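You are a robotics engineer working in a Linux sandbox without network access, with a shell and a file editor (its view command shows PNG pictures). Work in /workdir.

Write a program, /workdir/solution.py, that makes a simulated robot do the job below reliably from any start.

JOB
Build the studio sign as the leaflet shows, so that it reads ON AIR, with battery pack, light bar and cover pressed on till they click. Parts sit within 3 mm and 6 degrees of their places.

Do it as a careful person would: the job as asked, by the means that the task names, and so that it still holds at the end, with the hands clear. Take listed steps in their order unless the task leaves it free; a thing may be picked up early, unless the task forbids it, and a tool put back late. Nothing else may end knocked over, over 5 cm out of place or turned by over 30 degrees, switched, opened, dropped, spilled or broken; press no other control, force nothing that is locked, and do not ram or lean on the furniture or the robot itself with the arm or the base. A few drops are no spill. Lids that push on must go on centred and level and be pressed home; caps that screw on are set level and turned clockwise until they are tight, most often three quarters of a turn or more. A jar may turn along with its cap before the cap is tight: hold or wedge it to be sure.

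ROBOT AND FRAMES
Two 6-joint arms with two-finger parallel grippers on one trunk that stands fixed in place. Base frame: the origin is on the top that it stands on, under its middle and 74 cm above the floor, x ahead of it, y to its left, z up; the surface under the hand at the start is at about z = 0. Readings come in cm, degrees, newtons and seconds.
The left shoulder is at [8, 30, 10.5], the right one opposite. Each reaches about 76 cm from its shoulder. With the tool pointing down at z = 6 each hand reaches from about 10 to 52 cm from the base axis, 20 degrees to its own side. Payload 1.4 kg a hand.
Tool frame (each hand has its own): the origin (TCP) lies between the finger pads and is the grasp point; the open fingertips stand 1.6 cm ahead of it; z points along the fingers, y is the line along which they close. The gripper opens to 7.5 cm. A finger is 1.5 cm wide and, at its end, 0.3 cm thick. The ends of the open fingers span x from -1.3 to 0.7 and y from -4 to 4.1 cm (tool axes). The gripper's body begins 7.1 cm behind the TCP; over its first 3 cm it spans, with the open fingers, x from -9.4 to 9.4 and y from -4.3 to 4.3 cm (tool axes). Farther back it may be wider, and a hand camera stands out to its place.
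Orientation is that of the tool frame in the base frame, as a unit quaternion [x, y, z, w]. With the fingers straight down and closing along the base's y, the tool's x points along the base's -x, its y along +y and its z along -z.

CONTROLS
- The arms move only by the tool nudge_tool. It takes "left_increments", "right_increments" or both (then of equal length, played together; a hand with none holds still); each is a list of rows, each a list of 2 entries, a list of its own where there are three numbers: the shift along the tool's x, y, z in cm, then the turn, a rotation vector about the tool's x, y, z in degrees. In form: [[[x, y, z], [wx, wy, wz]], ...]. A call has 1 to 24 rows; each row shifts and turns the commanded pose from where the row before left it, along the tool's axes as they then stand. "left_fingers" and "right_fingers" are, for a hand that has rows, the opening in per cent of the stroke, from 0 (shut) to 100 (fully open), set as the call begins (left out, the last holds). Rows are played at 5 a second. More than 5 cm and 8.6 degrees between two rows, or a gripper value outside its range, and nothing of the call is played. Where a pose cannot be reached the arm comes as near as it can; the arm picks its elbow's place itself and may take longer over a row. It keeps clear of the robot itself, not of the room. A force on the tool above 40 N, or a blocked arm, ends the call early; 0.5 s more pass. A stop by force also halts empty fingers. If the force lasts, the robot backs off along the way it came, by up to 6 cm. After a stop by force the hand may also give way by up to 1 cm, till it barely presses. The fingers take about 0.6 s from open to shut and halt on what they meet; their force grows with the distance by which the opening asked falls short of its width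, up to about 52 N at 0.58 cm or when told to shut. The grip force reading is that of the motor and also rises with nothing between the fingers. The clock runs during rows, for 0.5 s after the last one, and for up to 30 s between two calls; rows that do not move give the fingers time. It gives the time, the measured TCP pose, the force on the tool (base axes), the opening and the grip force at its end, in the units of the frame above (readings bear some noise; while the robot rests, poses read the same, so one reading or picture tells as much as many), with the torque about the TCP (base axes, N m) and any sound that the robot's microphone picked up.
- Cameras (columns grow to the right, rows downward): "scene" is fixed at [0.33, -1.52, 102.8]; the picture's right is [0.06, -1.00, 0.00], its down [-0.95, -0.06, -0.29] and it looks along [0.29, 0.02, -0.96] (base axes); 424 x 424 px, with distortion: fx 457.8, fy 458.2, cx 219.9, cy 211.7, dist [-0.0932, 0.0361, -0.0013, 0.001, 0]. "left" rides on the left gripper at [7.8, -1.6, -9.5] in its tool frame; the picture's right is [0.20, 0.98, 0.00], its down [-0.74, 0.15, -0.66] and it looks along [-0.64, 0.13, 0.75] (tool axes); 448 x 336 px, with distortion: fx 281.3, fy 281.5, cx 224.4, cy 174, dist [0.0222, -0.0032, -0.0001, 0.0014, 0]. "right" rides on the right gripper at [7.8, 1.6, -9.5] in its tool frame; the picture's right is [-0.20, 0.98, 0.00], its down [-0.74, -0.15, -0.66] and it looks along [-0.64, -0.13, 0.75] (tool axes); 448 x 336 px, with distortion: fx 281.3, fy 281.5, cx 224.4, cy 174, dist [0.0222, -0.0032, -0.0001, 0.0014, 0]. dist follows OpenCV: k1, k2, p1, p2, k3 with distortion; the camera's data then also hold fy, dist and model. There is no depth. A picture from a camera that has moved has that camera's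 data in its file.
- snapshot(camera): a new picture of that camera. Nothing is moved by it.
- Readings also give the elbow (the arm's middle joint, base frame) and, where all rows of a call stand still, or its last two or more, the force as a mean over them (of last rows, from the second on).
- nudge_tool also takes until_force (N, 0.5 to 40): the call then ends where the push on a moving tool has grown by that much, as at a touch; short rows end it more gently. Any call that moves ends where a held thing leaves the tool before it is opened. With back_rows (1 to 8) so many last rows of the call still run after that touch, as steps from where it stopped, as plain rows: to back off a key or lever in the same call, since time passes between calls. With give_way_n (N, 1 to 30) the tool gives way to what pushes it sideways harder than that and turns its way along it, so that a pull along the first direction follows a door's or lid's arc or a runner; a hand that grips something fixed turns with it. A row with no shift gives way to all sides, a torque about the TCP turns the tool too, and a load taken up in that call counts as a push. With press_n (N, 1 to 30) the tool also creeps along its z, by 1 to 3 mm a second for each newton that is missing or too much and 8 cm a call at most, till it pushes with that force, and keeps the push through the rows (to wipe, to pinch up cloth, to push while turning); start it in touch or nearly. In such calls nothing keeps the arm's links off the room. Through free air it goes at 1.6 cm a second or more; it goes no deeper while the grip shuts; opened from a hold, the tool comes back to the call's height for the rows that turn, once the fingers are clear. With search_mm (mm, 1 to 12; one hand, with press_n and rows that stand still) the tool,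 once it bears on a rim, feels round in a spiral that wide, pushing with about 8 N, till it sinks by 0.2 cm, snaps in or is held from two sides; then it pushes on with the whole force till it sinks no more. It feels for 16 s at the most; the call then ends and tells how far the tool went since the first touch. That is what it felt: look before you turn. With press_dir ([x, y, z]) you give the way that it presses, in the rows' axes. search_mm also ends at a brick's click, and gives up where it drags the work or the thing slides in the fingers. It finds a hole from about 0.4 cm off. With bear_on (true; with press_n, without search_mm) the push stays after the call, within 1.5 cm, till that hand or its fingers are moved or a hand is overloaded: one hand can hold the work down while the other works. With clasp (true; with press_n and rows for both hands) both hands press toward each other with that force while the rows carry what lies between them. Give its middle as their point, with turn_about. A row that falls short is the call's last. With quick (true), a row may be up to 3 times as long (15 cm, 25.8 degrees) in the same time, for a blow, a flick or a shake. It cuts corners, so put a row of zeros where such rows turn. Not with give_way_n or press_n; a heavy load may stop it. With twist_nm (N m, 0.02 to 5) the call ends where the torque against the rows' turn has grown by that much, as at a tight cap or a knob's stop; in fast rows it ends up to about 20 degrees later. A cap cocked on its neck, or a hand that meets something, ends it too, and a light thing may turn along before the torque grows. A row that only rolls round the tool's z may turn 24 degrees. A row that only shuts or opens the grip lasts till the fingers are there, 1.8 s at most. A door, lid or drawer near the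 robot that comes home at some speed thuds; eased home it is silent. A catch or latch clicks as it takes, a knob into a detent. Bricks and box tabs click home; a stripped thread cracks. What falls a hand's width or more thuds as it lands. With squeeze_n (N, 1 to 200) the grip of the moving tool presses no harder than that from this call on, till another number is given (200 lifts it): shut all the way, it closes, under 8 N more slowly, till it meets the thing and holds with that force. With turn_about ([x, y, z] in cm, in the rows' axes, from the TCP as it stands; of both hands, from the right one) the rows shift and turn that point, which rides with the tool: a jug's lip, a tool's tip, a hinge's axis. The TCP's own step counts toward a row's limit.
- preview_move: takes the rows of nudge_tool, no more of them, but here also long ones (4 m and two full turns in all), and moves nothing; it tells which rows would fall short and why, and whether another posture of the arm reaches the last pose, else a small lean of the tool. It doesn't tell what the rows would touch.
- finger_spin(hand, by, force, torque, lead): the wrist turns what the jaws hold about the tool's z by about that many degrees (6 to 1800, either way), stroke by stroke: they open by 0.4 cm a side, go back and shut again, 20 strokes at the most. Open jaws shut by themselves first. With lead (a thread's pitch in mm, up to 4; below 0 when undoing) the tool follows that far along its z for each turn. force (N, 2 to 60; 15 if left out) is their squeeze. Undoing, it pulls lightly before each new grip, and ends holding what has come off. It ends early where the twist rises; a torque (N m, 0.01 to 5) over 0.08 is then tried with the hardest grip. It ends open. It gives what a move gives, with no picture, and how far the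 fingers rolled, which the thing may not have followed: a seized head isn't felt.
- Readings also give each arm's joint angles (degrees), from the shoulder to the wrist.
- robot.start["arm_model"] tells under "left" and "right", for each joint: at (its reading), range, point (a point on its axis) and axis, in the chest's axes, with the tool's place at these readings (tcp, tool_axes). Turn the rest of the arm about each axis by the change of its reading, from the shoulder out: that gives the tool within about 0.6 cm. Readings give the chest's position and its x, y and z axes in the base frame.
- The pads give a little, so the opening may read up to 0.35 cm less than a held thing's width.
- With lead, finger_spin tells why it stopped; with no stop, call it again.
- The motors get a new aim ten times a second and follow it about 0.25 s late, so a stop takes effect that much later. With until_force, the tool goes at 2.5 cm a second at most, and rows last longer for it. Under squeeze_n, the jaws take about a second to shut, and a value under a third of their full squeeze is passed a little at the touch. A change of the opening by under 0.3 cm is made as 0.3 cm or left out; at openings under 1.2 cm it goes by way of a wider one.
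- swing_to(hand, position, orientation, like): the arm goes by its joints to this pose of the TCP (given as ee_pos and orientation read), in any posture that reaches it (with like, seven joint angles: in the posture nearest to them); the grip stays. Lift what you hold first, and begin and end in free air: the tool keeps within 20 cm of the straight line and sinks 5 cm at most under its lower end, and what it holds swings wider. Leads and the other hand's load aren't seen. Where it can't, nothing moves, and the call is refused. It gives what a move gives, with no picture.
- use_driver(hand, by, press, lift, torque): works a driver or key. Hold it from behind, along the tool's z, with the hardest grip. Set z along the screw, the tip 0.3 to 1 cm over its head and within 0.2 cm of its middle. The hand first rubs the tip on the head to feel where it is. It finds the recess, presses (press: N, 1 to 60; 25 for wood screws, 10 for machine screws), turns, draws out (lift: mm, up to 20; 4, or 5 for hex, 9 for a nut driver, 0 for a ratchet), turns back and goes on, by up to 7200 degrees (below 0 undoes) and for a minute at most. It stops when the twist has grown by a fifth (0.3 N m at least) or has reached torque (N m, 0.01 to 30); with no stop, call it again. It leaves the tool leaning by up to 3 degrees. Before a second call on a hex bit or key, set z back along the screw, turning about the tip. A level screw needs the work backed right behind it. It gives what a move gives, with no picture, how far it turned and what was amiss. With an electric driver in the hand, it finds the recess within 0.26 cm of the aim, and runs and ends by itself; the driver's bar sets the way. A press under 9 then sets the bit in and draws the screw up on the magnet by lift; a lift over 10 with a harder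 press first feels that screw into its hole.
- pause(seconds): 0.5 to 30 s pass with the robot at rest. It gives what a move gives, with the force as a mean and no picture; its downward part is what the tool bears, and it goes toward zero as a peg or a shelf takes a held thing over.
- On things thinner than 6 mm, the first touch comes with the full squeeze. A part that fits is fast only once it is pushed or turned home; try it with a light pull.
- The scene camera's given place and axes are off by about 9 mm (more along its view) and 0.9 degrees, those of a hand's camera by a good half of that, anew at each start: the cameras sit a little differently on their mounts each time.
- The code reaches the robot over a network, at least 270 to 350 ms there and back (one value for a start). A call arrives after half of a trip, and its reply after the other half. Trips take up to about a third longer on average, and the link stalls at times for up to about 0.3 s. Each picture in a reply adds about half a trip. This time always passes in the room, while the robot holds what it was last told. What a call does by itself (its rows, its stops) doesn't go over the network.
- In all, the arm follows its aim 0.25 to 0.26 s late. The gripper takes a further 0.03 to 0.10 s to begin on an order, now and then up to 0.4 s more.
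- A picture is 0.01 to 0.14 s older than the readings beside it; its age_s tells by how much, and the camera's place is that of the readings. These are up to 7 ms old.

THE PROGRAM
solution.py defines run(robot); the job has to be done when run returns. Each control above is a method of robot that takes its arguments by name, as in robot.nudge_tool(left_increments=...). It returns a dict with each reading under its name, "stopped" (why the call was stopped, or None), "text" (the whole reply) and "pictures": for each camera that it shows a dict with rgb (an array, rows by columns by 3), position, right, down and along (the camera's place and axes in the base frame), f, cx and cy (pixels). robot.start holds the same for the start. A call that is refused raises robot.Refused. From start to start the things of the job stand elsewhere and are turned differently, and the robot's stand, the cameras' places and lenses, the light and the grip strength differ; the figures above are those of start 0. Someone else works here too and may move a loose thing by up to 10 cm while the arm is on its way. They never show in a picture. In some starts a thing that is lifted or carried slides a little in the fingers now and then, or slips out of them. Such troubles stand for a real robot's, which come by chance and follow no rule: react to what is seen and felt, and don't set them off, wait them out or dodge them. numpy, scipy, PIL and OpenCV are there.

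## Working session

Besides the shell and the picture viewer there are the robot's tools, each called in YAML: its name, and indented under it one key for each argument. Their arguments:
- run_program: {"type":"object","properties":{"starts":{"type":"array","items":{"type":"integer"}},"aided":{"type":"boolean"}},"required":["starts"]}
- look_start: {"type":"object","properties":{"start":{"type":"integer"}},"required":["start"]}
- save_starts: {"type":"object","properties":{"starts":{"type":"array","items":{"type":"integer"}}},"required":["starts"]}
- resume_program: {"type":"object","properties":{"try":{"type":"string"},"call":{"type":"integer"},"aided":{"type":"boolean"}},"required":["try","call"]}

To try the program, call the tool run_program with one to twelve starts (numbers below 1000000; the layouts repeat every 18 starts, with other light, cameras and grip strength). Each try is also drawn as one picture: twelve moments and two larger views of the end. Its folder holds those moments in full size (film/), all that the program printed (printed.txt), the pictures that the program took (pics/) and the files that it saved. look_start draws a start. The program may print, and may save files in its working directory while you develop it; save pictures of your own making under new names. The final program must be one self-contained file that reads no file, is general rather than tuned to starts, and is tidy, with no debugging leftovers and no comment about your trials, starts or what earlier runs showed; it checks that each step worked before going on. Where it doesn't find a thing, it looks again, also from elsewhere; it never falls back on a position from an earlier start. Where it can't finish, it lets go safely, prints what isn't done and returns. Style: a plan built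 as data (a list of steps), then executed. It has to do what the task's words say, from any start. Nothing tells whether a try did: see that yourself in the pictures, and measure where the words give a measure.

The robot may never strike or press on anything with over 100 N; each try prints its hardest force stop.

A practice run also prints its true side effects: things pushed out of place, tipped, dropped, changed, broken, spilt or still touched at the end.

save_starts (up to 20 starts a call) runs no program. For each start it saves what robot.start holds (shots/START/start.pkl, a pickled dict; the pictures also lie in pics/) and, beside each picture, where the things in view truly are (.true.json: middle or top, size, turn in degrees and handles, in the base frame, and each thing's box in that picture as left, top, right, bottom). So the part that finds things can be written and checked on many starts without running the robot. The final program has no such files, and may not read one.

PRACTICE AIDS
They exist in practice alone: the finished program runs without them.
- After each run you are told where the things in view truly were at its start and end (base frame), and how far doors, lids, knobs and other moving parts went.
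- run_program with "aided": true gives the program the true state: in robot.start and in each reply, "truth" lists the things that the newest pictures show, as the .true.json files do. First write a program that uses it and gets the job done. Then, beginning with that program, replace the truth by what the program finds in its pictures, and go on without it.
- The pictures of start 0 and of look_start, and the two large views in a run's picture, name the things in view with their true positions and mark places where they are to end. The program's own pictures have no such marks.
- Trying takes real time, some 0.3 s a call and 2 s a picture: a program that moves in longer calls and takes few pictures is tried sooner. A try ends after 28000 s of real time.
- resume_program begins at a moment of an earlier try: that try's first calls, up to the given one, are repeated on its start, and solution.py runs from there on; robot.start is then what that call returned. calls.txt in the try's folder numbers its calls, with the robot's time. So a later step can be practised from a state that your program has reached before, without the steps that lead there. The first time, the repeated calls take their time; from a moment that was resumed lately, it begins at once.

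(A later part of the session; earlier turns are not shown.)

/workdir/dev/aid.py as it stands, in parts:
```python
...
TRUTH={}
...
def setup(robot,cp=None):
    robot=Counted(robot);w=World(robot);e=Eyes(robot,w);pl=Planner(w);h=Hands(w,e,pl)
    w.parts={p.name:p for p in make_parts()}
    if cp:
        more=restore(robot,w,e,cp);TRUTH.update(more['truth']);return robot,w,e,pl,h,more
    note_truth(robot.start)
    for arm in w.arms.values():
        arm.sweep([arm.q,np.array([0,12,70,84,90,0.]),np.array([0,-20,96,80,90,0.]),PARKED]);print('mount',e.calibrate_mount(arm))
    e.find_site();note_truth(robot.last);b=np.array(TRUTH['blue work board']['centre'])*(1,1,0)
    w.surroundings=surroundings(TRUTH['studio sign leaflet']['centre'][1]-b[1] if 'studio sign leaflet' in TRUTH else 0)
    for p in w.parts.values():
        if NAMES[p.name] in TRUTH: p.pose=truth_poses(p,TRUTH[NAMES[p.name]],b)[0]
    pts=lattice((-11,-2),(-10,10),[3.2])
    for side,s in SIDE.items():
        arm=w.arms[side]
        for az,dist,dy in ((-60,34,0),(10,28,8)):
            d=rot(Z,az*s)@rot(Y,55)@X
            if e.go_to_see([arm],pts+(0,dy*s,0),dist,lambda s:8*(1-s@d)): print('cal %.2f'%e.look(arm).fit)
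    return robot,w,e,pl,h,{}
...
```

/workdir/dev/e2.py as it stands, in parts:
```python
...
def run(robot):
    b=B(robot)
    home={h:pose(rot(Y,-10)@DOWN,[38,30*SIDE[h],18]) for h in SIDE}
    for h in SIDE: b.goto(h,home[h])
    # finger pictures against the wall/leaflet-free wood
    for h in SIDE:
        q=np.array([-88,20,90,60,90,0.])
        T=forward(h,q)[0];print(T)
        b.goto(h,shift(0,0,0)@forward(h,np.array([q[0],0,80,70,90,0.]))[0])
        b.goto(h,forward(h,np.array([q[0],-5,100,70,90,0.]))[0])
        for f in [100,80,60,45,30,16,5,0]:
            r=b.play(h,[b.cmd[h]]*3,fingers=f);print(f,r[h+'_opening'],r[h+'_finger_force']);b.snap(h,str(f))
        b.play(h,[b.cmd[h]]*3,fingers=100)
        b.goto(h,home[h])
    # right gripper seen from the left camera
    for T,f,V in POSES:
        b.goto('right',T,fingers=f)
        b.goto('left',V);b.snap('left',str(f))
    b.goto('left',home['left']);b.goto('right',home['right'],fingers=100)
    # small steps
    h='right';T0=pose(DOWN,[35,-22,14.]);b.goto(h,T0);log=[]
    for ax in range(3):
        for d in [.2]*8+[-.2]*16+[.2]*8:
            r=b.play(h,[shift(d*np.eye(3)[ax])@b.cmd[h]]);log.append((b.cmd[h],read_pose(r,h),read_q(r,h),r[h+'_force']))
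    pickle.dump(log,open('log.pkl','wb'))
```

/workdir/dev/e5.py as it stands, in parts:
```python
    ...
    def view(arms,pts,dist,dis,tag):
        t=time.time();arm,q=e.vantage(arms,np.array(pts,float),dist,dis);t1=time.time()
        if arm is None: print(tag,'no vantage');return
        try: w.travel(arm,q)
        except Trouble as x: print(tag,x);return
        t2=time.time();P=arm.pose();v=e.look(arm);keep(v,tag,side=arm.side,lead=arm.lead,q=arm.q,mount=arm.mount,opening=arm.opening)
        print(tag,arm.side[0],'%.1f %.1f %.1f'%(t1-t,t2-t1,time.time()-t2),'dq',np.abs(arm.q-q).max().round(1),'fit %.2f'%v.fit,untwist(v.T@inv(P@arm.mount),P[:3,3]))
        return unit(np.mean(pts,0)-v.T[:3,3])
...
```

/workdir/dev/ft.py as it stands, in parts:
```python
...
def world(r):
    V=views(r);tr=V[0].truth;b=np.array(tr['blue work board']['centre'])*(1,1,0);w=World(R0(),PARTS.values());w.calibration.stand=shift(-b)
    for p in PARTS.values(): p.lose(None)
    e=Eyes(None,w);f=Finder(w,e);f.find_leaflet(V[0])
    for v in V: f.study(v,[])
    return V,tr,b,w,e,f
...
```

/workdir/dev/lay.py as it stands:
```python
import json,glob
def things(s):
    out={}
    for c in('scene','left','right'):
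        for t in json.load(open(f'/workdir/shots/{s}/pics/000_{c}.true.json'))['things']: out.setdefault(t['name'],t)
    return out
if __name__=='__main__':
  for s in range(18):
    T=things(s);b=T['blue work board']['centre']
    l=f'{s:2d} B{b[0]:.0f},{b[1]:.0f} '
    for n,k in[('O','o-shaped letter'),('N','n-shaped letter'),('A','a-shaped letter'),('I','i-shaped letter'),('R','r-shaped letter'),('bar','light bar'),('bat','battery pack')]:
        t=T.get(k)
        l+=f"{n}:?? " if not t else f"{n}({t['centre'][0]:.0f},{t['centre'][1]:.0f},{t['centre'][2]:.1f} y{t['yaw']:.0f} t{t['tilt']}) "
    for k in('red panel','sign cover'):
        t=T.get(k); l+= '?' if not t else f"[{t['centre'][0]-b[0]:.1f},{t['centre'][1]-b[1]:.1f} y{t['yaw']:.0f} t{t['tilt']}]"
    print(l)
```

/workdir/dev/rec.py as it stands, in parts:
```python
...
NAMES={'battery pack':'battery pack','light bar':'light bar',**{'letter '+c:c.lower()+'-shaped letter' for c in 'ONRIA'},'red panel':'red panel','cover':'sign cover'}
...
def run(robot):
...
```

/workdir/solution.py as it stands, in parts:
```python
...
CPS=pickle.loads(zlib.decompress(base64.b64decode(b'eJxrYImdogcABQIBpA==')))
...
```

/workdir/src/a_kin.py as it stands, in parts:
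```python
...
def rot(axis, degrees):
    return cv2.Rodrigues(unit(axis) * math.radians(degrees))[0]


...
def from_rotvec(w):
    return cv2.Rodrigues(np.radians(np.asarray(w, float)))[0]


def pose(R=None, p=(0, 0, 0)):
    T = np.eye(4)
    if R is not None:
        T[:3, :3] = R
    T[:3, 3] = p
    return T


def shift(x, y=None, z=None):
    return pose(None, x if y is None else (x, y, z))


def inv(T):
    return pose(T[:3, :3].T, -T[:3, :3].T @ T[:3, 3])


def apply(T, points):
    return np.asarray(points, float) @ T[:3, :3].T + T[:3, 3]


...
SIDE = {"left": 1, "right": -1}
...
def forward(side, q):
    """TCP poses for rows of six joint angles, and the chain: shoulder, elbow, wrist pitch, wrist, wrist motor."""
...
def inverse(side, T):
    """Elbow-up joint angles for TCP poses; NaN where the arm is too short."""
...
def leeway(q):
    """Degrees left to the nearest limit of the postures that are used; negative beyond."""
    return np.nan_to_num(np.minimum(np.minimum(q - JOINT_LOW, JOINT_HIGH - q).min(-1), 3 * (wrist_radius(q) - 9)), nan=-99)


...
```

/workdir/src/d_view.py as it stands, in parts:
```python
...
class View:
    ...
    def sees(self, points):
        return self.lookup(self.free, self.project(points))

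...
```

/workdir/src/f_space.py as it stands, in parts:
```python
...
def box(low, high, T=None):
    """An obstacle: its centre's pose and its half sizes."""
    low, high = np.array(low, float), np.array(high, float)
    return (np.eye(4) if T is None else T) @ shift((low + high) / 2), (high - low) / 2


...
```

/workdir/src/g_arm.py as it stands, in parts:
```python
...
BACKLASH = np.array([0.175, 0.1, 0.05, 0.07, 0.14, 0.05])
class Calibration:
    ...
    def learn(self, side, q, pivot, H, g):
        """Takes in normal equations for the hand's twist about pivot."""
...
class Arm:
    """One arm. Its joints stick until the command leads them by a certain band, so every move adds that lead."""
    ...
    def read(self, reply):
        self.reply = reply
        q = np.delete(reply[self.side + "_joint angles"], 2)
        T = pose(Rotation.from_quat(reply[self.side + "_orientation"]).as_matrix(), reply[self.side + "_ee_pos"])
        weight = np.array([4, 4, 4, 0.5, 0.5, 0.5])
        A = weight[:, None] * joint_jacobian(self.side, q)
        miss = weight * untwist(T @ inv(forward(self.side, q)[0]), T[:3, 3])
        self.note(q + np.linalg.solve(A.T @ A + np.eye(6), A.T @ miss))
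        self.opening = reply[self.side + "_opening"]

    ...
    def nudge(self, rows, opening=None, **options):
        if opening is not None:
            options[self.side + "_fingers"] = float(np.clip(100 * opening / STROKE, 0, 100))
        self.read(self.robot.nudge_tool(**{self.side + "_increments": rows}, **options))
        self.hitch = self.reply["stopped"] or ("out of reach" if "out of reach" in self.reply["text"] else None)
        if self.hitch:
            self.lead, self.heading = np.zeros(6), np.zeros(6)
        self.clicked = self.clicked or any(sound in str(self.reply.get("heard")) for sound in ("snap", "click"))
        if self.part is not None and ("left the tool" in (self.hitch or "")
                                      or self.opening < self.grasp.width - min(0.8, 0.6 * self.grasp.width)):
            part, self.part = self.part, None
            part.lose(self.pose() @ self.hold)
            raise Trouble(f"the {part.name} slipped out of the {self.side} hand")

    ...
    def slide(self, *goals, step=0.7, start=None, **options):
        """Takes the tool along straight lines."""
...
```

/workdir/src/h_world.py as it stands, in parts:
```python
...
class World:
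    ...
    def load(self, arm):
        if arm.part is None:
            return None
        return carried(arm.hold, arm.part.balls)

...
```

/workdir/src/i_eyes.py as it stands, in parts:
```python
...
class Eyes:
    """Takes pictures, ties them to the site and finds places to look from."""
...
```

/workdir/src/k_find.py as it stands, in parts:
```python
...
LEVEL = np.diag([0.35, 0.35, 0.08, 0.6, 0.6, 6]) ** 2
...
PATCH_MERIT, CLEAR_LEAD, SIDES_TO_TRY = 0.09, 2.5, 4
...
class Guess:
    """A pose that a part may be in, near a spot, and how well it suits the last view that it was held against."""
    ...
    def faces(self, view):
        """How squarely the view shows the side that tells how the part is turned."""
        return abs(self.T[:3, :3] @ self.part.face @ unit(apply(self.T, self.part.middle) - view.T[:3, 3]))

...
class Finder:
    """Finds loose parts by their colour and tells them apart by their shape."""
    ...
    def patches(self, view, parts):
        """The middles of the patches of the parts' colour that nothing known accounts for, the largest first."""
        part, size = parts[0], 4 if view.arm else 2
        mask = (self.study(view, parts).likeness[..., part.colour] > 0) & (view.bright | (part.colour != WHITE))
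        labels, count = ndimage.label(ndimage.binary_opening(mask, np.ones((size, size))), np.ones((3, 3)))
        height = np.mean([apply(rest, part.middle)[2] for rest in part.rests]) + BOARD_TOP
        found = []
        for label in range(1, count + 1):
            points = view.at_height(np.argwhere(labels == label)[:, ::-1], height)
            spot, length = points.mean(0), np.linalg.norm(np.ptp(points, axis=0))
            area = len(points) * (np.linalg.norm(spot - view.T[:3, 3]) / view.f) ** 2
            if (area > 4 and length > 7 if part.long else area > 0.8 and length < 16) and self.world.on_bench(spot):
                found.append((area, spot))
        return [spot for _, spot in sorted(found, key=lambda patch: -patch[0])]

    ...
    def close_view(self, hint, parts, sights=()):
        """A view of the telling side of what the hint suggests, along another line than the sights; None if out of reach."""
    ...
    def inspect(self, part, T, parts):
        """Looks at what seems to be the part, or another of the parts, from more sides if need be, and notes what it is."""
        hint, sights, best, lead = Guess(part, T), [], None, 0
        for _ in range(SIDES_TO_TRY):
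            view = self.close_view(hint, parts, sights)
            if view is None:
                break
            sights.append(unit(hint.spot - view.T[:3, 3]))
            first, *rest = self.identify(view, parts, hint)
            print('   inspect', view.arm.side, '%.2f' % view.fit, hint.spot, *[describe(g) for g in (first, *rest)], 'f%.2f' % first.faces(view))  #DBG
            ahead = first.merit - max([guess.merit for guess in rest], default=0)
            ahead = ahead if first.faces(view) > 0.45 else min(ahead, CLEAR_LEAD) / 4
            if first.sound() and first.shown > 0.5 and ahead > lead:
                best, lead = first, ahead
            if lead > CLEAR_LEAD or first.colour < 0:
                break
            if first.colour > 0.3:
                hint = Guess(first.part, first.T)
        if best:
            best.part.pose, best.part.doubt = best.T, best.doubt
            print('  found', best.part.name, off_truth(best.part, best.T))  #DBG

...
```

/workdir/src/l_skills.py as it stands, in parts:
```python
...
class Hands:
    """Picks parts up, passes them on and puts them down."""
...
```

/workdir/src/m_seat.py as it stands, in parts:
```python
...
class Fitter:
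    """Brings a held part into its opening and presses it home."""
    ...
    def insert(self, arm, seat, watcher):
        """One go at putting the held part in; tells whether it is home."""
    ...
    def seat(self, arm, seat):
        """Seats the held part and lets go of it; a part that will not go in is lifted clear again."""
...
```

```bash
def run(robot):
    job = Job(robot)
    for number, (action, name) in enumerate(PLAN):
        for _ in range(TRIES):
            try:
                print('==', action, name, clock(job))  #DBG
                getattr(job, action)(job.things.get(name))
                break
            except (Trouble, robot.Refused) as trouble:
                print(f"{action} {name}: {trouble}")
        else:
            job.give_up()
            print("Not done: " + ", ".join(" ".join(step) for step in PLAN[number:]))
            return
    print("The sign is built.")
EOF
sed -i 's/^import copy$/import contextlib\nimport copy/' src/a_kin.py
python3 - <<'EOF'
f='/workdir/src/l_skills.py';s=open(f).read()
s=s.replace('''    def hand_over(self, giver''','''    def put_aside(self, arm):
        """Sets the held part down wherever there is room for it."""
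        part, grasp = arm.part, self.held(arm).grasp
        self.planner.survey()
        obstacles = self.world.obstacles([part])
        places = self.planner.spots(part, min(ATTITUDES, key=lambda R: R[2] @ grasp.T[:3, 2]))
        strains = self.planner.strain(arm, (places @ grasp.T)[:, None])
        for place in places[np.argsort(strains)[:60]]:
            if np.isfinite(self.planner.put(arm, part, grasp, place, LIFT, obstacles)):
                return self.set_down(arm, place)
        raise Trouble(f"there is no room to put the {part.name} down")

    def hand_over(self, giver''')
open(f,'w').write(s)
f='/workdir/src/j_plan.py';s=open(f).read()
s=s.replace('''            sides = [np.eye(3)] + [rot(axis, angle) for axis in (X, Y) for angle in (-90, 90)]
''','').replace('max(sides, key','max(ATTITUDES, key')
s=s.replace('''MEETING_TURNS =''','''ATTITUDES = [np.eye(3)] + [rot(axis, angle) for axis in (X, Y) for angle in (-90, 90)]
MEETING_TURNS =''',1)
open(f,'w').write(s)
EOF
cat > dev/mk.py <<'EOF'
"""python3 dev/mk.py [final | experiment,... [checkpoint.pkl ...]]"""
import sys,glob,base64,zlib,pickle
s=''.join(open(f).read() for f in sorted(glob.glob('/workdir/src/*.py')))
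if sys.argv[1:]==['final']:
    s=''.join(l for l in s.splitlines(True) if not l.rstrip().endswith('#DBG'))
else:
    s+=open('/workdir/dev/rec.py').read()
    for f in ''.join(sys.argv[1:2]).split(','):
        if f: s+=open(f'/workdir/dev/{f}.py').read()
    cps=[pickle.load(open(f,'rb')) for f in sys.argv[2:]]
    s+=f"\nimport base64,zlib\nCPS=pickle.loads(zlib.decompress(base64.b64decode({base64.b64encode(zlib.compress(pickle.dumps(cps)))!r})))\n"
    print('calls',[(f,d['n']) for f,d in zip(sys.argv[2:],cps)])
open('/workdir/solution.py','w').write(s)
EOF
cat > dev/rec.py <<'EOF'

# ---- development only
import pickle,time,sys,traceback
np.set_printoptions(precision=2,suppress=True,linewidth=200)
_n=[0];TRUTH={};ROBOT=[None]
NAMES={'battery pack':'battery pack','light bar':'light bar',**{'letter '+c:c.lower()+'-shaped letter' for c in 'ONRIA'},'red panel':'red panel','cover':'sign cover'}
_View_init=View.__init__
def _init(self,picture,camera):
    _View_init(self,picture,camera);self.picture=picture
View.__init__=_init
def keep(view,tag,**more):
    p=dict(view.picture);d=dict(picture=p,T=view.T,free=np.packbits(view.free),tag=tag,fit=getattr(view,'fit',0),**more)
    pickle.dump(d,open(f'v{_n[0]:03d}.pkl','wb'));_n[0]+=1
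_log=open('log.txt','w',buffering=1);_print=print
def print(*a,**k):
    _print(f'v{_n[0]-1:03d}',*a,file=_log,**k)
    if len(a)==1 and not str(a[0]).startswith(' '): _print(*a)
class Counted:
    def __init__(s,robot,n=0):
        s.robot=robot;s.n=n;s.start=robot.start;s.Refused=robot.Refused;s.last=robot.start;s.note(robot.start)
    def note(s,r):
        for t in r.get('truth',[]): TRUTH[t['name']]=dict(t,n=s.n)
    def __getattr__(s,k):
        f=getattr(s.robot,k)
        def g(**a):
            r=f(**a);s.n+=1;s.last=r;s.note(r)
            odd=[l for l in r.get('text','').split('\n') if l.strip() and not l.startswith(('t:','left_','right_','chest ','left joints allow','right joints allow','truth','stops so far','stopped in'))]
            if (odd or r.get('stopped')) and k!='snapshot': print('    !',s.n,(r.get('stopped') or '')[:110],[o[:150] for o in odd])
            return r
        return g
def off_truth(part,T):
    t=TRUTH.get(NAMES[part.name])
    if not t or 'blue work board' not in TRUTH: return ''
    b=np.array(TRUTH['blue work board']['centre'])*(1,1,0)
    return 'truth'+'?'*(t['n']<ROBOT[0].n)+str(np.array(t['centre'])-b-apply(T,part.middle))+f" y{t['yaw']:.0f} t{t['tilt']}"
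def clock(job): return f"call {ROBOT[0].n} t {ROBOT[0].last.get('t')} cpu {time.process_time():.0f}"
def _state(w): return dict(call=ROBOT[0].n,parts={p.name:p.pose for p in w.standing()},held={a.part.name:a.pose()@a.hold for a in w.arms.values() if a.part},base=w.calibration.base(),truth=dict(TRUTH),sur=w.surroundings)
_look=Eyes.look;_scene=Eyes.scene
def _rec_look(self,arm):
    v=_look(self,arm);keep(v,'look',side=arm.side,**_state(self.world));return v
def _rec_scene(self):
    v=_scene(self);keep(v,'scene',**_state(self.world));return v
Eyes.look=_rec_look;Eyes.scene=_rec_scene
def checkpoint(job,tag):
    w=job.world
    d=dict(n=ROBOT[0].n,tag=tag,cal=w.calibration.__dict__,scene=job.eyes.scene_pose,sur=w.surroundings,blues=job.finder.blues,truth=TRUTH,parts={p.name:(p.pose,p.last_pose,p.doubt,p.seated) for p in w.parts.values()},
      arms={s:dict(mount=a.mount,q=a.q,lead=a.lead,heading=a.heading,hold=a.hold,opening=a.opening,part=a.part and a.part.name,grasp=a.grasp and a.grasp.__dict__) for s,a in w.arms.items()})
    pickle.dump(d,open(f'cp_{ROBOT[0].n:04d}.pkl','wb'))
def restore(job,d):
    w=job.world;w.calibration.__dict__.update(d['cal']);job.eyes.scene_pose=d['scene'];w.surroundings=d['sur'];job.finder.blues=d['blues'];TRUTH.update(d['truth'])
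    for n,x in d['parts'].items(): p=w.parts[n];p.pose,p.last_pose,p.doubt,p.seated=x
    for s,x in d['arms'].items():
        a=w.arms[s];a.__dict__.update(x);a.part=w.parts.get(x['part'])
        if x['grasp']: a.grasp=Grasp.__new__(Grasp);a.grasp.__dict__.update(x['grasp'])
_fit=Job.fit;_job_init=Job.__init__;_run=run;_seat=Fitter.seat;JOB=[None];RESUME=[None]
def _rec_fit(self,part): checkpoint(self,part.name);return _fit(self,part)
def _rec_seat(self,arm,seat): print('  seat at call',ROBOT[0].n);checkpoint(JOB[0],arm.part.name);return _seat(self,arm,seat)
def _rec_init(self,robot):
    _job_init(self,robot);JOB[0]=self
    if RESUME[0]: restore(self,RESUME[0])
Job.fit=_rec_fit;Job.__init__=_rec_init;Fitter.seat=_rec_seat
def run(robot):
    ROBOT[0]=robot=Counted(robot)
    if CPS and robot.start.get('t',0)>5:
        d=RESUME[0]=min(CPS,key=lambda d:sum(np.abs(np.delete(robot.start[s+'_joint angles'],2)-d['arms'][s]['q']).sum() for s in SIDE));robot.n=d['n']
        del PLAN[:PLAN.index(('fit',d['tag']))]
    try: _run(robot)
    except Exception: print(traceback.format_exc())
    print('end',clock(None))
_follow=Arm.follow;_moves=open('moves.txt','w',buffering=1)
def _rec_follow(self,postures,*a,**k):
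    q0,h0,l0=self.q,self.heading,self.lead;r=_follow(self,postures,*a,**k);R=self.reply;s=self.side
    _moves.write(repr([self.robot.n if hasattr(self.robot,'n') else 0,s,len(postures),int(k.get('touching',0))]+[np.round(x,3).tolist() for x in (q0,postures[-1],self.q,h0,self.heading,l0,self.lead,R[s+'_force'],R[s+'_wrist_torque'])])+'\n');return r
Arm.follow=_rec_follow
def describe(g): return f"| {g.part.name.split()[-1]} up{g.T[2,:3].round(2)} m{g.merit:.1f} e{g.edges:.2f} c{g.colour:.2f} s{g.shown:.2f}"
EOF
python3 - <<'EOF'
f='/workdir/dev/ft.py';s=open(f).read()
s=s.replace("w=World(R0());w.calibration.stand=shift(-b);w.parts=PARTS","w=World(R0(),PARTS.values());w.calibration.stand=shift(-b)")
s=s.replace("g,h=f.identify(v,parts,spot)","g,h=f.identify(v,parts,Guess(parts[0],shift(spot)@parts[0].rests[0]@shift(0,0,0),spot))").replace(">CLEAR_LEAD",">CLEAR_LEAD and g.faces(v)>.45")
s=s[:s.index("if A and A[0]=='sc'")]
open(f,'w').write(s)
EOF
export OMP_NUM_THREADS=1 OPENBLAS_NUM_THREADS=1; (python3 dev/ft.py id 0 letter x > /tmp/a.txt 2>&1 & python3 dev/ft.py id 1 letter x > /tmp/b.txt 2>&1; wait); cat /tmp/a.txt /tmp/b.txt | cut -c1-190
```

```text
start4 17  pack 0.89 OK  dec 0.06 | pack up[0.   0.01 1.  ] m20.6 e0.89 c0.95 s1.00 | pack up[-0.  0.  1.] m13.5 e0.61 c0.71 s1.00 1.0s
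start4 18  pack 0.89 OK  dec 0.14 | pack up[ 0.   -0.01  1.  ] m20.0 e0.87 c0.92 s1.00 | pack up[0. 0. 1.] m12.9 e0.54 c0.71 s1.00 0.9s
start4 15 t bar 0.96 OK  --- 0.76 | bar up[-0.  1. -0.] m16.2 e0.63 c0.97 s0.70 | bar up[-0.    1.    0.03] m15.7 e0.59 c0.99 s0.73 0.7s
start4 16 t bar 0.70 OK  --- 1.15 | bar up[ 0.03 -1.    0.02] m18.1 e0.97 c0.98 s0.72 | bar up[-0.13 -0.02 -0.99] m6.9 e0.51 c0.99 s0.84 0.6s
start4 19 panel 0.71 OK  dec 0.99 | panel up[0.03 0.04 1.  ] m28.9 e0.71 c0.96 s0.60 | panel up[-0.  0.  1.] m9.4 e0.19 c0.76 s0.60 1.1s
start4 20 panel 0.61 OK  dec 0.08 | panel up[-0.01  0.03  1.  ] m25.9 e0.61 c0.98 s0.72 | panel up[0.01 0.01 1.  ] m15.9 e0.33 c0.91 s0.75 1.1s
start4 21 cover 0.93 OK  dec 0.02 | cover up[ 0.01 -0.01  1.  ] m48.3 e0.94 c0.97 s0.72 | cover up[ 0.01 -0.01  1.  ] m41.6 e0.73 c0.94 s0.78 1.1s
start4 22 cover 0.91 OK  dec 0.88 | cover up[0.   0.03 1.  ] m44.4 e0.92 c0.99 s0.68 | cover up[-0.02  0.97 -0.26] m31.6 e0.87 c0.68 s0.63 1.0s
start12 17  pack 0.57 BAD --- 5.36 | pack up[ 0.  1. -0.] m7.8 e0.31 c0.62 s1.00 | pack up[-0.  1. -0.] m7.5 e0.41 c0.57 s1.00 1.0s
start12 18  pack 0.86 OK  dec 0.14 | pack up[ 0. -0.  1.] m19.0 e0.81 c0.92 s1.00 | pack up[ 0.02 -0.    1.  ] m11.8 e0.60 c0.80 s1.00 1.0s
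start12 15 t bar 0.96 OK  --- 0.24 | bar up[-0.01  1.   -0.07] m21.2 e0.97 c0.99 s0.81 | bar up[0.   1.   0.05] m16.2 e0.67 c0.99 s0.72 0.6s
start12 16 t bar 0.71 OK  dec 0.22 | bar up[-0.01  1.   -0.  ] m21.2 e0.88 c0.92 s1.00 | bar up[-0.03 -0.18 -0.98] m4.9 e0.63 c-0.25 s0.86 0.7s
start12 19 panel 0.61 BAD --- 2.52 | panel up[0.05 0.08 0.99] m22.6 e0.49 c0.77 s0.80 | panel up[-0.    0.01  1.  ] m22.4 e0.41 c0.83 s0.82 1.2s
start12 20 panel 0.68 BAD --- 1.47 | panel up[0.02 0.04 1.  ] m18.5 e0.40 c0.81 s0.81 | panel up[ 0.  1. -0.] m16.5 e0.41 c0.61 s0.81 1.1s
start12 21 cover 0.95 BAD --- 1.93 | cover up[0.04 0.05 1.  ] m31.4 e0.91 c0.97 s0.41 | cover up[-0.01  0.01  1.  ] m18.5 e0.47 c0.84 s0.48 1.0s
start12 22 cover 0.97 OK  --- 0.05 | cover up[-0.01  0.    1.  ] m26.4 e0.97 c-0.01 s0.00 | cover up[ 0.05 -0.05  1.  ] m-2.6 e0.38 c-0.49 s0.04 1.0s
start15 17  pack 0.88 OK  dec 0.20 | pack up[ 0. -0.  1.] m23.0 e0.84 c0.97 s1.00 | pack up[ 0. -0.  1.] m16.6 e0.59 c0.81 s1.00 0.9s
start15 18  pack 0.89 OK  dec 0.06 | pack up[0.   0.01 1.  ] m21.4 e0.87 c0.96 s1.00 | pack up[0.01 0.   1.  ] m12.0 e0.55 c0.64 s1.00 1.0s
start15 15 t bar 0.87 OK  --- 0.65 | bar up[ 0.04  1.   -0.01] m27.5 e0.91 c1.00 s1.00 | bar up[-0.04  1.   -0.  ] m25.8 e0.91 c1.00 s1.00 0.6s
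start15 16 t bar 0.91 OK  dec 0.04 | bar up[0.   1.   0.05] m24.0 e0.91 c0.95 s0.89 | bar up[-0.08 -0.98 -0.16] m18.6 e0.76 c0.56 s0.89 0.6s
start15 19 panel 0.69 OK  dec 0.17 | panel up[-0.01  0.05  1.  ] m35.9 e0.69 c0.85 s0.81 | panel up[0. 0. 1.] m17.3 e0.23 c0.78 s0.85 1.2s
start15 20 panel 0.80 OK  --- 0.66 | panel up[-0.02  0.05  1.  ] m19.4 e0.82 c0.67 s0.74 | panel up[0.   0.01 1.  ] m2.7 e0.29 c0.48 s0.66 1.0s
start15 21 cover 0.95 OK  dec 0.52 | cover up[-0.    0.03  1.  ] m48.5 e0.97 c0.98 s0.82 | cover up[ 0.    0.97 -0.23] m29.3 e0.72 c0.59 s0.80 1.0s
start15 22 cover 0.95 OK  --- 0.11 | cover up[-0.01  0.    1.  ] m30.5 e0.94 c0.96 s0.23 | cover up[-0.01 -0.01  1.  ] m14.4 e0.55 c0.96 s0.23 1.0s
start3 16  pack 0.85 OK  dec 0.15 | pack up[-0.  0.  1.] m19.8 e0.82 c0.97 s1.00 | pack up[-0. -0.  1.] m12.6 e0.50 c0.75 s1.00 0.9s
start3 17  pack 0.84 OK  dec 0.13 | pack up[-0.01  0.    1.  ] m20.3 e0.81 c0.97 s1.00 | pack up[-0. -0.  1.] m12.4 e0.31 c0.83 s1.00 1.0s
start3 14 t bar 0.80 BAD --- 5.45 | bar up[ 0.03  0.98 -0.19] m17.8 e0.69 c0.71 s0.84 | bar up[-0.04  1.   -0.06] m17.5 e0.92 c1.00 s0.67 0.6s
start3 15 t bar 0.76 OK  dec 0.19 | bar up[-0.03 -1.   -0.07] m18.4 e0.79 c1.00 s0.98 | bar up[ 0.02  0.05 -1.  ] m10.2 e0.52 c0.98 s1.00 0.7s
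start3 18 panel 0.66 OK  --- 1.06 | panel up[-0.03  0.07  1.  ] m32.3 e0.79 c0.93 s0.64 | panel up[0.04 0.03 1.  ] m30.1 e0.75 c0.91 s0.74 0.9s
start3 19 panel 0.56 BAD --- 4.19 | panel up[0.04 0.01 1.  ] m15.2 e0.53 c0.70 s0.64 | panel up[0. 0. 1.] m3.6 e0.19 c0.71 s0.65 1.0s
start3 20 cover 0.96 OK  --- 0.78 | cover up[0.04 0.04 1.  ] m35.4 e0.94 c0.99 s0.48 | cover up[0. 0. 1.] m28.4 e0.65 c0.91 s0.57 0.8s
start3 21 cover 0.93 OK  dec 0.02 | cover up[-0.    0.01  1.  ] m47.1 e0.93 c0.98 s0.79 | cover up[0.01 0.   1.  ] m21.5 e0.36 c0.99 s0.79 1.1s
start9 17  pack 0.92 OK  dec 0.52 | pack up[0. 0. 1.] m23.2 e0.76 c0.95 s1.00 | pack up[ 0.01 -0.    1.  ] m15.5 e0.56 c0.76 s1.00 0.9s
start9 18  pack 0.85 OK  dec 0.18 | pack up[ 0. -0.  1.] m18.6 e0.83 c0.98 s1.00 | pack up[-0.04 -0.01  1.  ] m10.9 e0.53 c0.73 s1.00 0.7s
start9 15 t bar 0.96 BAD --- 3.11 | bar up[-0.02  1.   -0.04] m18.1 e0.86 c0.87 s0.89 | bar up[0. 1. 0.] m15.1 e0.58 c0.87 s0.89 0.6s
start9 16 t bar 0.67 OK  dec 0.34 | bar up[-0.01 -1.   -0.01] m16.1 e0.69 c0.92 s0.89 | bar up[ 0.  0. -1.] m3.8 e0.31 c1.00 s0.87 0.6s
start9 19 panel 0.71 BAD --- 1.71 | panel up[0.08 0.08 0.99] m19.3 e0.78 c0.86 s0.52 | panel up[ 0. -0.  1.] m7.7 e0.36 c0.74 s0.59 1.0s
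start9 20 panel 0.80 OK  dec 0.08 | panel up[0.   0.07 1.  ] m44.3 e0.80 c0.93 s0.87 | panel up[0.03 0.03 1.  ] m17.6 e0.28 c0.75 s0.89 1.1s
start9 21 cover 0.82 BAD dec 1.63 | cover up[0.04 0.13 0.99] m38.1 e0.77 c0.92 s0.68 | cover up[0.01 0.   1.  ] m18.9 e0.27 c0.88 s0.74 1.2s
start9 22 cover 0.96 OK  dec 0.12 | cover up[0.01 0.01 1.  ] m43.7 e0.95 c0.63 s0.87 | cover up[0. 0. 1.] m7.1 e0.20 c0.60 s0.83 1.0s
start1 17  pack 0.85 OK  dec 0.07 | pack up[ 0. -0.  1.] m20.6 e0.85 c0.98 s1.00 | pack up[-0. -0.  1.] m12.2 e0.33 c0.83 s1.00 1.0s
start1 18  pack 0.89 OK  dec 0.08 | pack up[0. 0. 1.] m20.8 e0.88 c0.97 s1.00 | pack up[ 0. -0.  1.] m13.9 e0.44 c0.80 s1.00 0.9s
start1 15 t bar 0.75 OK  --- 0.26 | bar up[-0.01 -0.    1.  ] m15.3 e0.85 c0.39 s0.73 | bar up[ 0.    0.01 -1.  ] m10.4 e0.94 c0.46 s0.66 0.6s
start1 16 t bar 0.80 BAD dec 1.84 | bar up[-0.07 -0.1   0.99] m18.8 e0.70 c0.96 s1.00 | bar up[ 0.09 -0.1  -0.99] m16.2 e0.87 c0.92 s1.00 0.7s
start1 19 panel 0.73 OK  --- 0.93 | panel up[0.04 0.04 1.  ] m21.4 e0.65 c0.71 s0.82 | panel up[-0.01  0.99  0.14] m14.9 e0.68 c0.27 s0.74 0.9s
start1 20 panel 0.53 OK  dec 0.21 | panel up[0.   0.01 1.  ] m37.0 e0.61 c0.95 s0.79 | panel up[-0. -0.  1.] m20.6 e0.22 c0.84 s0.78 1.0s
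start1 21 cover 0.88 OK  dec 0.05 | cover up[ 0. -0.  1.] m45.2 e0.88 c0.97 s0.78 | cover up[-0.  0.  1.] m18.2 e0.22 c0.95 s0.80 0.9s
start1 22 cover 0.93 OK  dec 0.08 | cover up[ 0.   -0.01  1.  ] m48.3 e0.93 c0.91 s0.84 | cover up[-0.02  0.07  1.  ] m20.4 e0.33 c0.90 s0.84 1.0s
start14 17  pack 0.91 OK  dec 0.12 | pack up[ 0. -0.  1.] m19.1 e0.90 c0.98 s0.86 | pack up[-0. -0.  1.] m14.3 e0.69 c0.88 s0.88 1.0s
start14 18  pack 0.86 OK  dec 0.10 | pack up[-0.01 -0.    1.  ] m18.7 e0.80 c0.93 s1.00 | pack up[-0.02  0.05  1.  ] m10.9 e0.59 c0.63 s1.00 0.9s
start14 15 t bar 0.97 BAD --- 2.90 | bar up[ 0.02  1.   -0.02] m20.7 e0.98 c1.00 s0.72 | bar up[-0.02  1.   -0.04] m19.7 e0.99 c1.00 s0.72 0.6s
start14 16 t bar 0.73 OK  --- 0.80 | bar up[-0.01  0.99 -0.13] m22.2 e0.92 c1.00 s1.00 | bar up[-0.01  1.   -0.04] m21.2 e0.76 c0.88 s0.99 0.7s
start14 19 panel 0.66 BAD --- 3.88 | panel up[-0.07 -0.05  1.  ] m25.6 e0.69 c0.91 s0.62 | panel up[ 0. -0.  1.] m25.1 e0.64 c0.85 s0.62 1.0s
start14 20 panel 0.76 OK  --- 0.77 | panel up[0.03 0.04 1.  ] m21.5 e0.65 c0.71 s0.87 | panel up[-0.02  0.01  1.  ] m-2.2 e0.12 c0.33 s0.77 1.1s
start14 21 cover 0.93 OK  --- 0.11 | cover up[-0.03  0.01  1.  ] m24.2 e0.93 c0.94 s0.05 | cover up[-0.01 -0.01  1.  ] m-2.7 e0.34 c0.12 s0.01 1.1s
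start14 22 cover 0.93 BAD --- 2.46 | cover up[0.05 0.08 1.  ] m28.2 e0.91 c0.98 s0.47 | cover up[0.02 1.   0.06] m15.6 e0.43 c0.74 s0.63 0.9s
start2 17  pack 0.86 OK  dec 0.50 | pack up[ 0. -0.  1.] m18.3 e0.73 c0.93 s1.00 | pack up[-0.02  0.    1.  ] m11.6 e0.58 c0.61 s1.00 0.9s
start2 18  pack 0.32 BAD --- 6.75 | pack up[ 0.  0. -1.] m7.5 e0.15 c0.67 s1.00 | pack up[-0. -0. -1.] m6.8 e0.14 c0.70 s1.00 0.9s
start2 15 t bar 0.93 BAD --- 2.81 | bar up[-0.01  1.   -0.07] m14.9 e0.78 c0.82 s0.82 | bar up[0.01 1.   0.05] m11.9 e0.54 c0.86 s0.77 0.7s
start2 16 t bar 0.77 OK  dec 0.08 | bar up[0.   1.   0.01] m20.8 e0.77 c0.79 s1.00 | bar up[-0.   -0.21 -0.98] m17.4 e0.69 c0.86 s1.00 0.8s
start2 19 panel 0.74 OK  --- 0.54 | panel up[0.02 0.05 1.  ] m29.0 e0.78 c0.84 s0.88 | panel up[-0. -0.  1.] m6.1 e0.27 c0.50 s0.91 1.1s
start2 20 panel 0.65 OK  dec 0.68 | panel up[ 0.   -0.01  1.  ] m31.4 e0.54 c0.93 s0.81 | panel up[0.01 0.   1.  ] m16.9 e0.29 c0.76 s0.86 1.1s
start2 21 cover 0.95 OK  dec 0.90 | cover up[ 0.03 -0.03  1.  ] m41.6 e0.84 c0.97 s0.73 | cover up[-0. -0.  1.] m19.4 e0.24 c0.91 s0.77 0.9s
start2 22 cover 0.87 OK  dec 0.02 | cover up[ 0.01 -0.01  1.  ] m52.7 e0.87 c0.98 s0.89 | cover up[ 0.  1. -0.] m22.6 e0.34 c0.61 s0.91 1.0s
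start8 17  pack 0.82 OK  dec 0.10 | pack up[-0. -0.  1.] m17.3 e0.80 c0.89 s1.00 | pack up[-0.07 -0.01  1.  ] m9.7 e0.67 c0.51 s1.00 0.9s
start8 18  pack 0.77 OK  dec 0.38 | pack up[ 0.03 -0.07  1.  ] m14.7 e0.80 c0.94 s0.98 | pack up[ 0.08 -0.09  0.99] m10.0 e0.69 c0.53 s1.00 0.9s
start8 15 t bar 0.69 OK  --- 0.55 | bar up[ 0.02 -1.    0.05] m17.5 e0.88 c1.00 s0.58 | bar up[0. 1. 0.] m12.3 e0.51 c0.75 s0.78 0.5s
start8 16 t bar 0.64 BAD --- 3.29 | bar up[ 0.03  0.99 -0.17] m26.5 e0.93 c0.98 s1.00 | bar up[-0.01  1.    0.05] m21.5 e0.81 c1.00 s1.00 0.7s
start8 19 panel 0.54 OK  dec 0.41 | panel up[0.03 0.05 1.  ] m23.8 e0.55 c0.88 s0.81 | panel up[0.08 0.03 1.  ] m21.1 e0.50 c0.83 s0.84 1.1s
start8 20 panel 0.65 OK  dec 0.08 | panel up[-0.01  0.06  1.  ] m27.9 e0.65 c0.78 s0.78 | panel up[0.08 0.08 0.99] m15.0 e0.46 c0.78 s0.77 0.9s
start8 21 cover 0.88 OK  dec 0.93 | cover up[ 0.02 -0.04  1.  ] m39.6 e0.81 c0.96 s0.75 | cover up[ 0. -0.  1.] m13.1 e0.17 c0.77 s0.79 1.0s
start8 22 cover 0.83 BAD --- 5.58 | cover up[ 0.02  0.98 -0.22] m27.5 e0.80 c0.59 s0.65 | cover up[ 0.    1.   -0.01] m27.1 e0.48 c0.84 s0.63 0.9s
```

```bash
cd /workdir; python3 - <<'EOF'
f='/workdir/src/k_find.py';s=open(f).read()
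s=s.replace('''            ahead = ahead if first.faces(view) > 0.45 else min(ahead, CLEAR_LEAD) / 4
''','''            if first.faces(view) < 0.45 or view.sees(apply(first.T, first.part.shape.corners)).sum() < 7:
                ahead = min(ahead, CLEAR_LEAD) / 4
''')
open(f,'w').write(s)
EOF
cat > dev/mock.py <<'EOF'
"""kinematic stand-in: python3 dev/mock.py starts...  (build first with dev/mk.py)"""
import sys,os,time,pickle,traceback;sys.path.insert(0,'/workdir/dev')
from lay import things
os.makedirs('/tmp/mock%d'%os.getpid(),exist_ok=True);os.chdir('/tmp/mock%d'%os.getpid())
exec(''.join(open('/workdir/src/'+f).read() for f in sorted(os.listdir('/workdir/src')))+open('/workdir/dev/rec.py').read());CPS=[]
VERB=os.environ.get('V');LINE=[]
def print(*a,**k):
    if VERB: _print(*a,**k)
    elif a[0] in(' pick',' move'): LINE.append(f"{a[1][0]}{a[2][:3]}{a[3]:.0f}" if a[0]==' pick' or a[2]!='seat' else f"s{a[3]:.0f}")
    elif a[0]=='==' and a[1]=='fit': LINE.append('\033[0m|'[4:]+a[2].split()[-1][:3])
    elif len(a)==1 and not str(a[0]).startswith(' '): LINE.append('\n   !'+str(a[0])[-600:]+'\n')
keep=lambda *a,**k:None;checkpoint=keep
Arm.band=lambda s:np.zeros(6);BACKLASH=np.zeros(6)
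def truth_poses(part,t,b):
    ce=np.array(t['centre'])-b
    if t['tilt']<45: Rs=[rot(Z,t['yaw']+k) for k in(0,180)]
    else: Rs=[rot(Z,t['yaw']+k)@rot(X,90+s*(t['tilt']-90))@rot(Z,m) for k in(0,180) for m in(0,180) for s in ((1,-1) if t['tilt']>92 else (1,))]
    return [pose(R,ce)@shift(-part.middle) for R in Rs]
class Mock:
    class Refused(Exception): pass
    def __init__(s,n):
        s.start=pickle.load(open(f'/workdir/shots/{n}/start.pkl','rb'));s.truth=list(things(n).values());s.start['truth']=s.truth
        s.T={h:forward(h,np.delete(s.start[h+'_joint angles'],2))[0] for h in SIDE};s.open={h:7.5 for h in SIDE};s.t=0;s.pics=0;s.calls=0;s.width=0
    def reply(s):
        r=dict(t=round(s.t),stopped=None,text='',heard='snap')
        for h,T in s.T.items():
            q=inverse(h,T);assert leeway(q)>-4,(h,q)
            r.update({h+'_joint angles':np.insert(q,2,0),h+'_ee_pos':T[:3,3],h+'_orientation':Rotation.from_matrix(T[:3,:3]).as_quat(),h+'_opening':s.open[h],h+'_force':[0,0,0],h+'_wrist_torque':[0,0,0],h+'_finger_force':0})
        return r
    def nudge_tool(s,**k):
        s.calls+=1
        for h in SIDE:
            rows=k.get(h+'_increments',[]);assert len(rows)<=24;s.t+=.2*len(rows)+.45
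            for a,b in rows: assert np.linalg.norm(a)<=5 and np.linalg.norm(b)<=8.6;s.T[h]=s.T[h]@pose(from_rotvec(b),a)
            if h+'_fingers' in k: s.open[h]=k[h+'_fingers']*.075 or s.width
        return s.reply()
    def snapshot(s,camera): s.pics+=1;s.t+=.3;return dict()
class V0: fit=1
def look(self,arm):
    self.robot.snapshot(camera=arm.side);c=self.world.calibration;c.learn(arm.side,arm.q,arm.pose()[:3,3],np.eye(6)*100,np.zeros(6));return V0()
Eyes.look=look;Eyes.calibrate_mount=lambda s,a:1;Eyes.fit_part=lambda s,p,T,v,c:(T,1)
Eyes.scene=lambda s:V0();glow=lambda *a:0
def B(): return np.array(TRUTH['blue work board']['centre'])*(1,1,0)
def find_site(s): s.world.calibration.stand=shift(-B())
Eyes.find_site=find_site
def find_leaflet(s,v):
    y=TRUTH['studio sign leaflet']['centre'][1]-B()[1] if 'studio sign leaflet' in TRUTH else 0
    s.world.surroundings=NEIGHBOURS+[box((-0.3,y-21.4,0),(15,y+21.4,30),LEAFLET)]
    for part in s.world.parts.values():
        if NAMES[part.name] in TRUTH: P=truth_poses(part,TRUTH[NAMES[part.name]],B());part.pose=P[RNG.integers(len(P))]
        else: part.pose=part.seats[0];part.seated=True
Finder.find_leaflet=find_leaflet
_grip=Hands.grip
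def grip(s,part,option,sight): M.width=option.grasp.width;return _grip(s,part,option,sight)
Hands.grip=grip
def locate(s,part):
    if part.doubt is None:
        if s.close_view(Guess(part,part.pose),[part]) is None: LINE.append('NOVIEW '+part.name)
        part.doubt=LEVEL
Finder.locate=Finder.confirm=locate;Finder.study=lambda s,v,p:v;Finder.review=lambda s:None;Finder.sight=lambda s,p,v:p.pose
def confirm(s,part): part.doubt=None;locate(s,part)
Finder.confirm=confirm
Fitter.insert=lambda s,arm,seat,w:arm.slide(seat@inv(arm.hold)) or True
TRIES=2
if __name__=='__main__':
  for n in sys.argv[1:]:
    n=int(n);RNG=np.random.default_rng(n);M=Mock(n%18);TRUTH.clear();t=time.time();LINE.clear()
    run(M)
    _print('start',n,'t',round(M.t),'calls',M.calls,'pics',M.pics,'cpu',round(time.time()-t),' '.join(LINE).replace('\n   !The sign is built.\n',''),flush=True)
EOF
export OMP_NUM_THREADS=1 OPENBLAS_NUM_THREADS=1; (timeout 550 python3 dev/mock.py 4 3 > /tmp/a.txt 2>&1 & timeout 550 python3 dev/mock.py 5 13 > /tmp/b.txt 2>&1; wait); cat /tmp/a.txt /tmp/b.txt
```

```text
start 4 t 552 calls 194 pics 48 cpu 17 |pac rsea2 s1 |bar rhan13 rhan11 s6 |O lhan16 lhan9 s3 |N lset10 lset8 lsea3 s2 |R rset9 rset8 rsea3 s2 |I lsea5 s3 |A lset8 lset7 rsea2 s2 |pan rsea4 s3 |cov rsea4 s2 
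start 3 t 471 calls 164 pics 44 cpu 15 |pac rsea2 s1 |bar lhan12 lhan10 s6 |O lsea3 s2 |N lsea5 s1 |R lhan16 lhan8 s2 |I lhan9 lhan7 s1 |A lsea3 s2 |pan rsea4 s3 |cov rsea3 s2 
start 5 t 459 calls 156 pics 40 cpu 14 |pac lsea3 s2 |bar rsea8 s6 |O rsea4 s3 |N lsea5 s2 |R lset9 lset8 rsea3 s2 |I lsea4 s2 |A lsea4 s2 |pan rsea4 s3 |cov rsea3 s2 
start 13 t 444 calls 150 pics 40 cpu 14 |pac |bar rhan14 rhan12 s6 |O lsea3 s2 |N lsea3 s1 |R lset9 lset8 rsea3 s2 |I lsea3 s2 |A lsea4 s2 |pan rsea4 s3 |cov rsea3 s2 
```

```bash
cd /workdir; python3 dev/mk.py
```

```text
calls []
```

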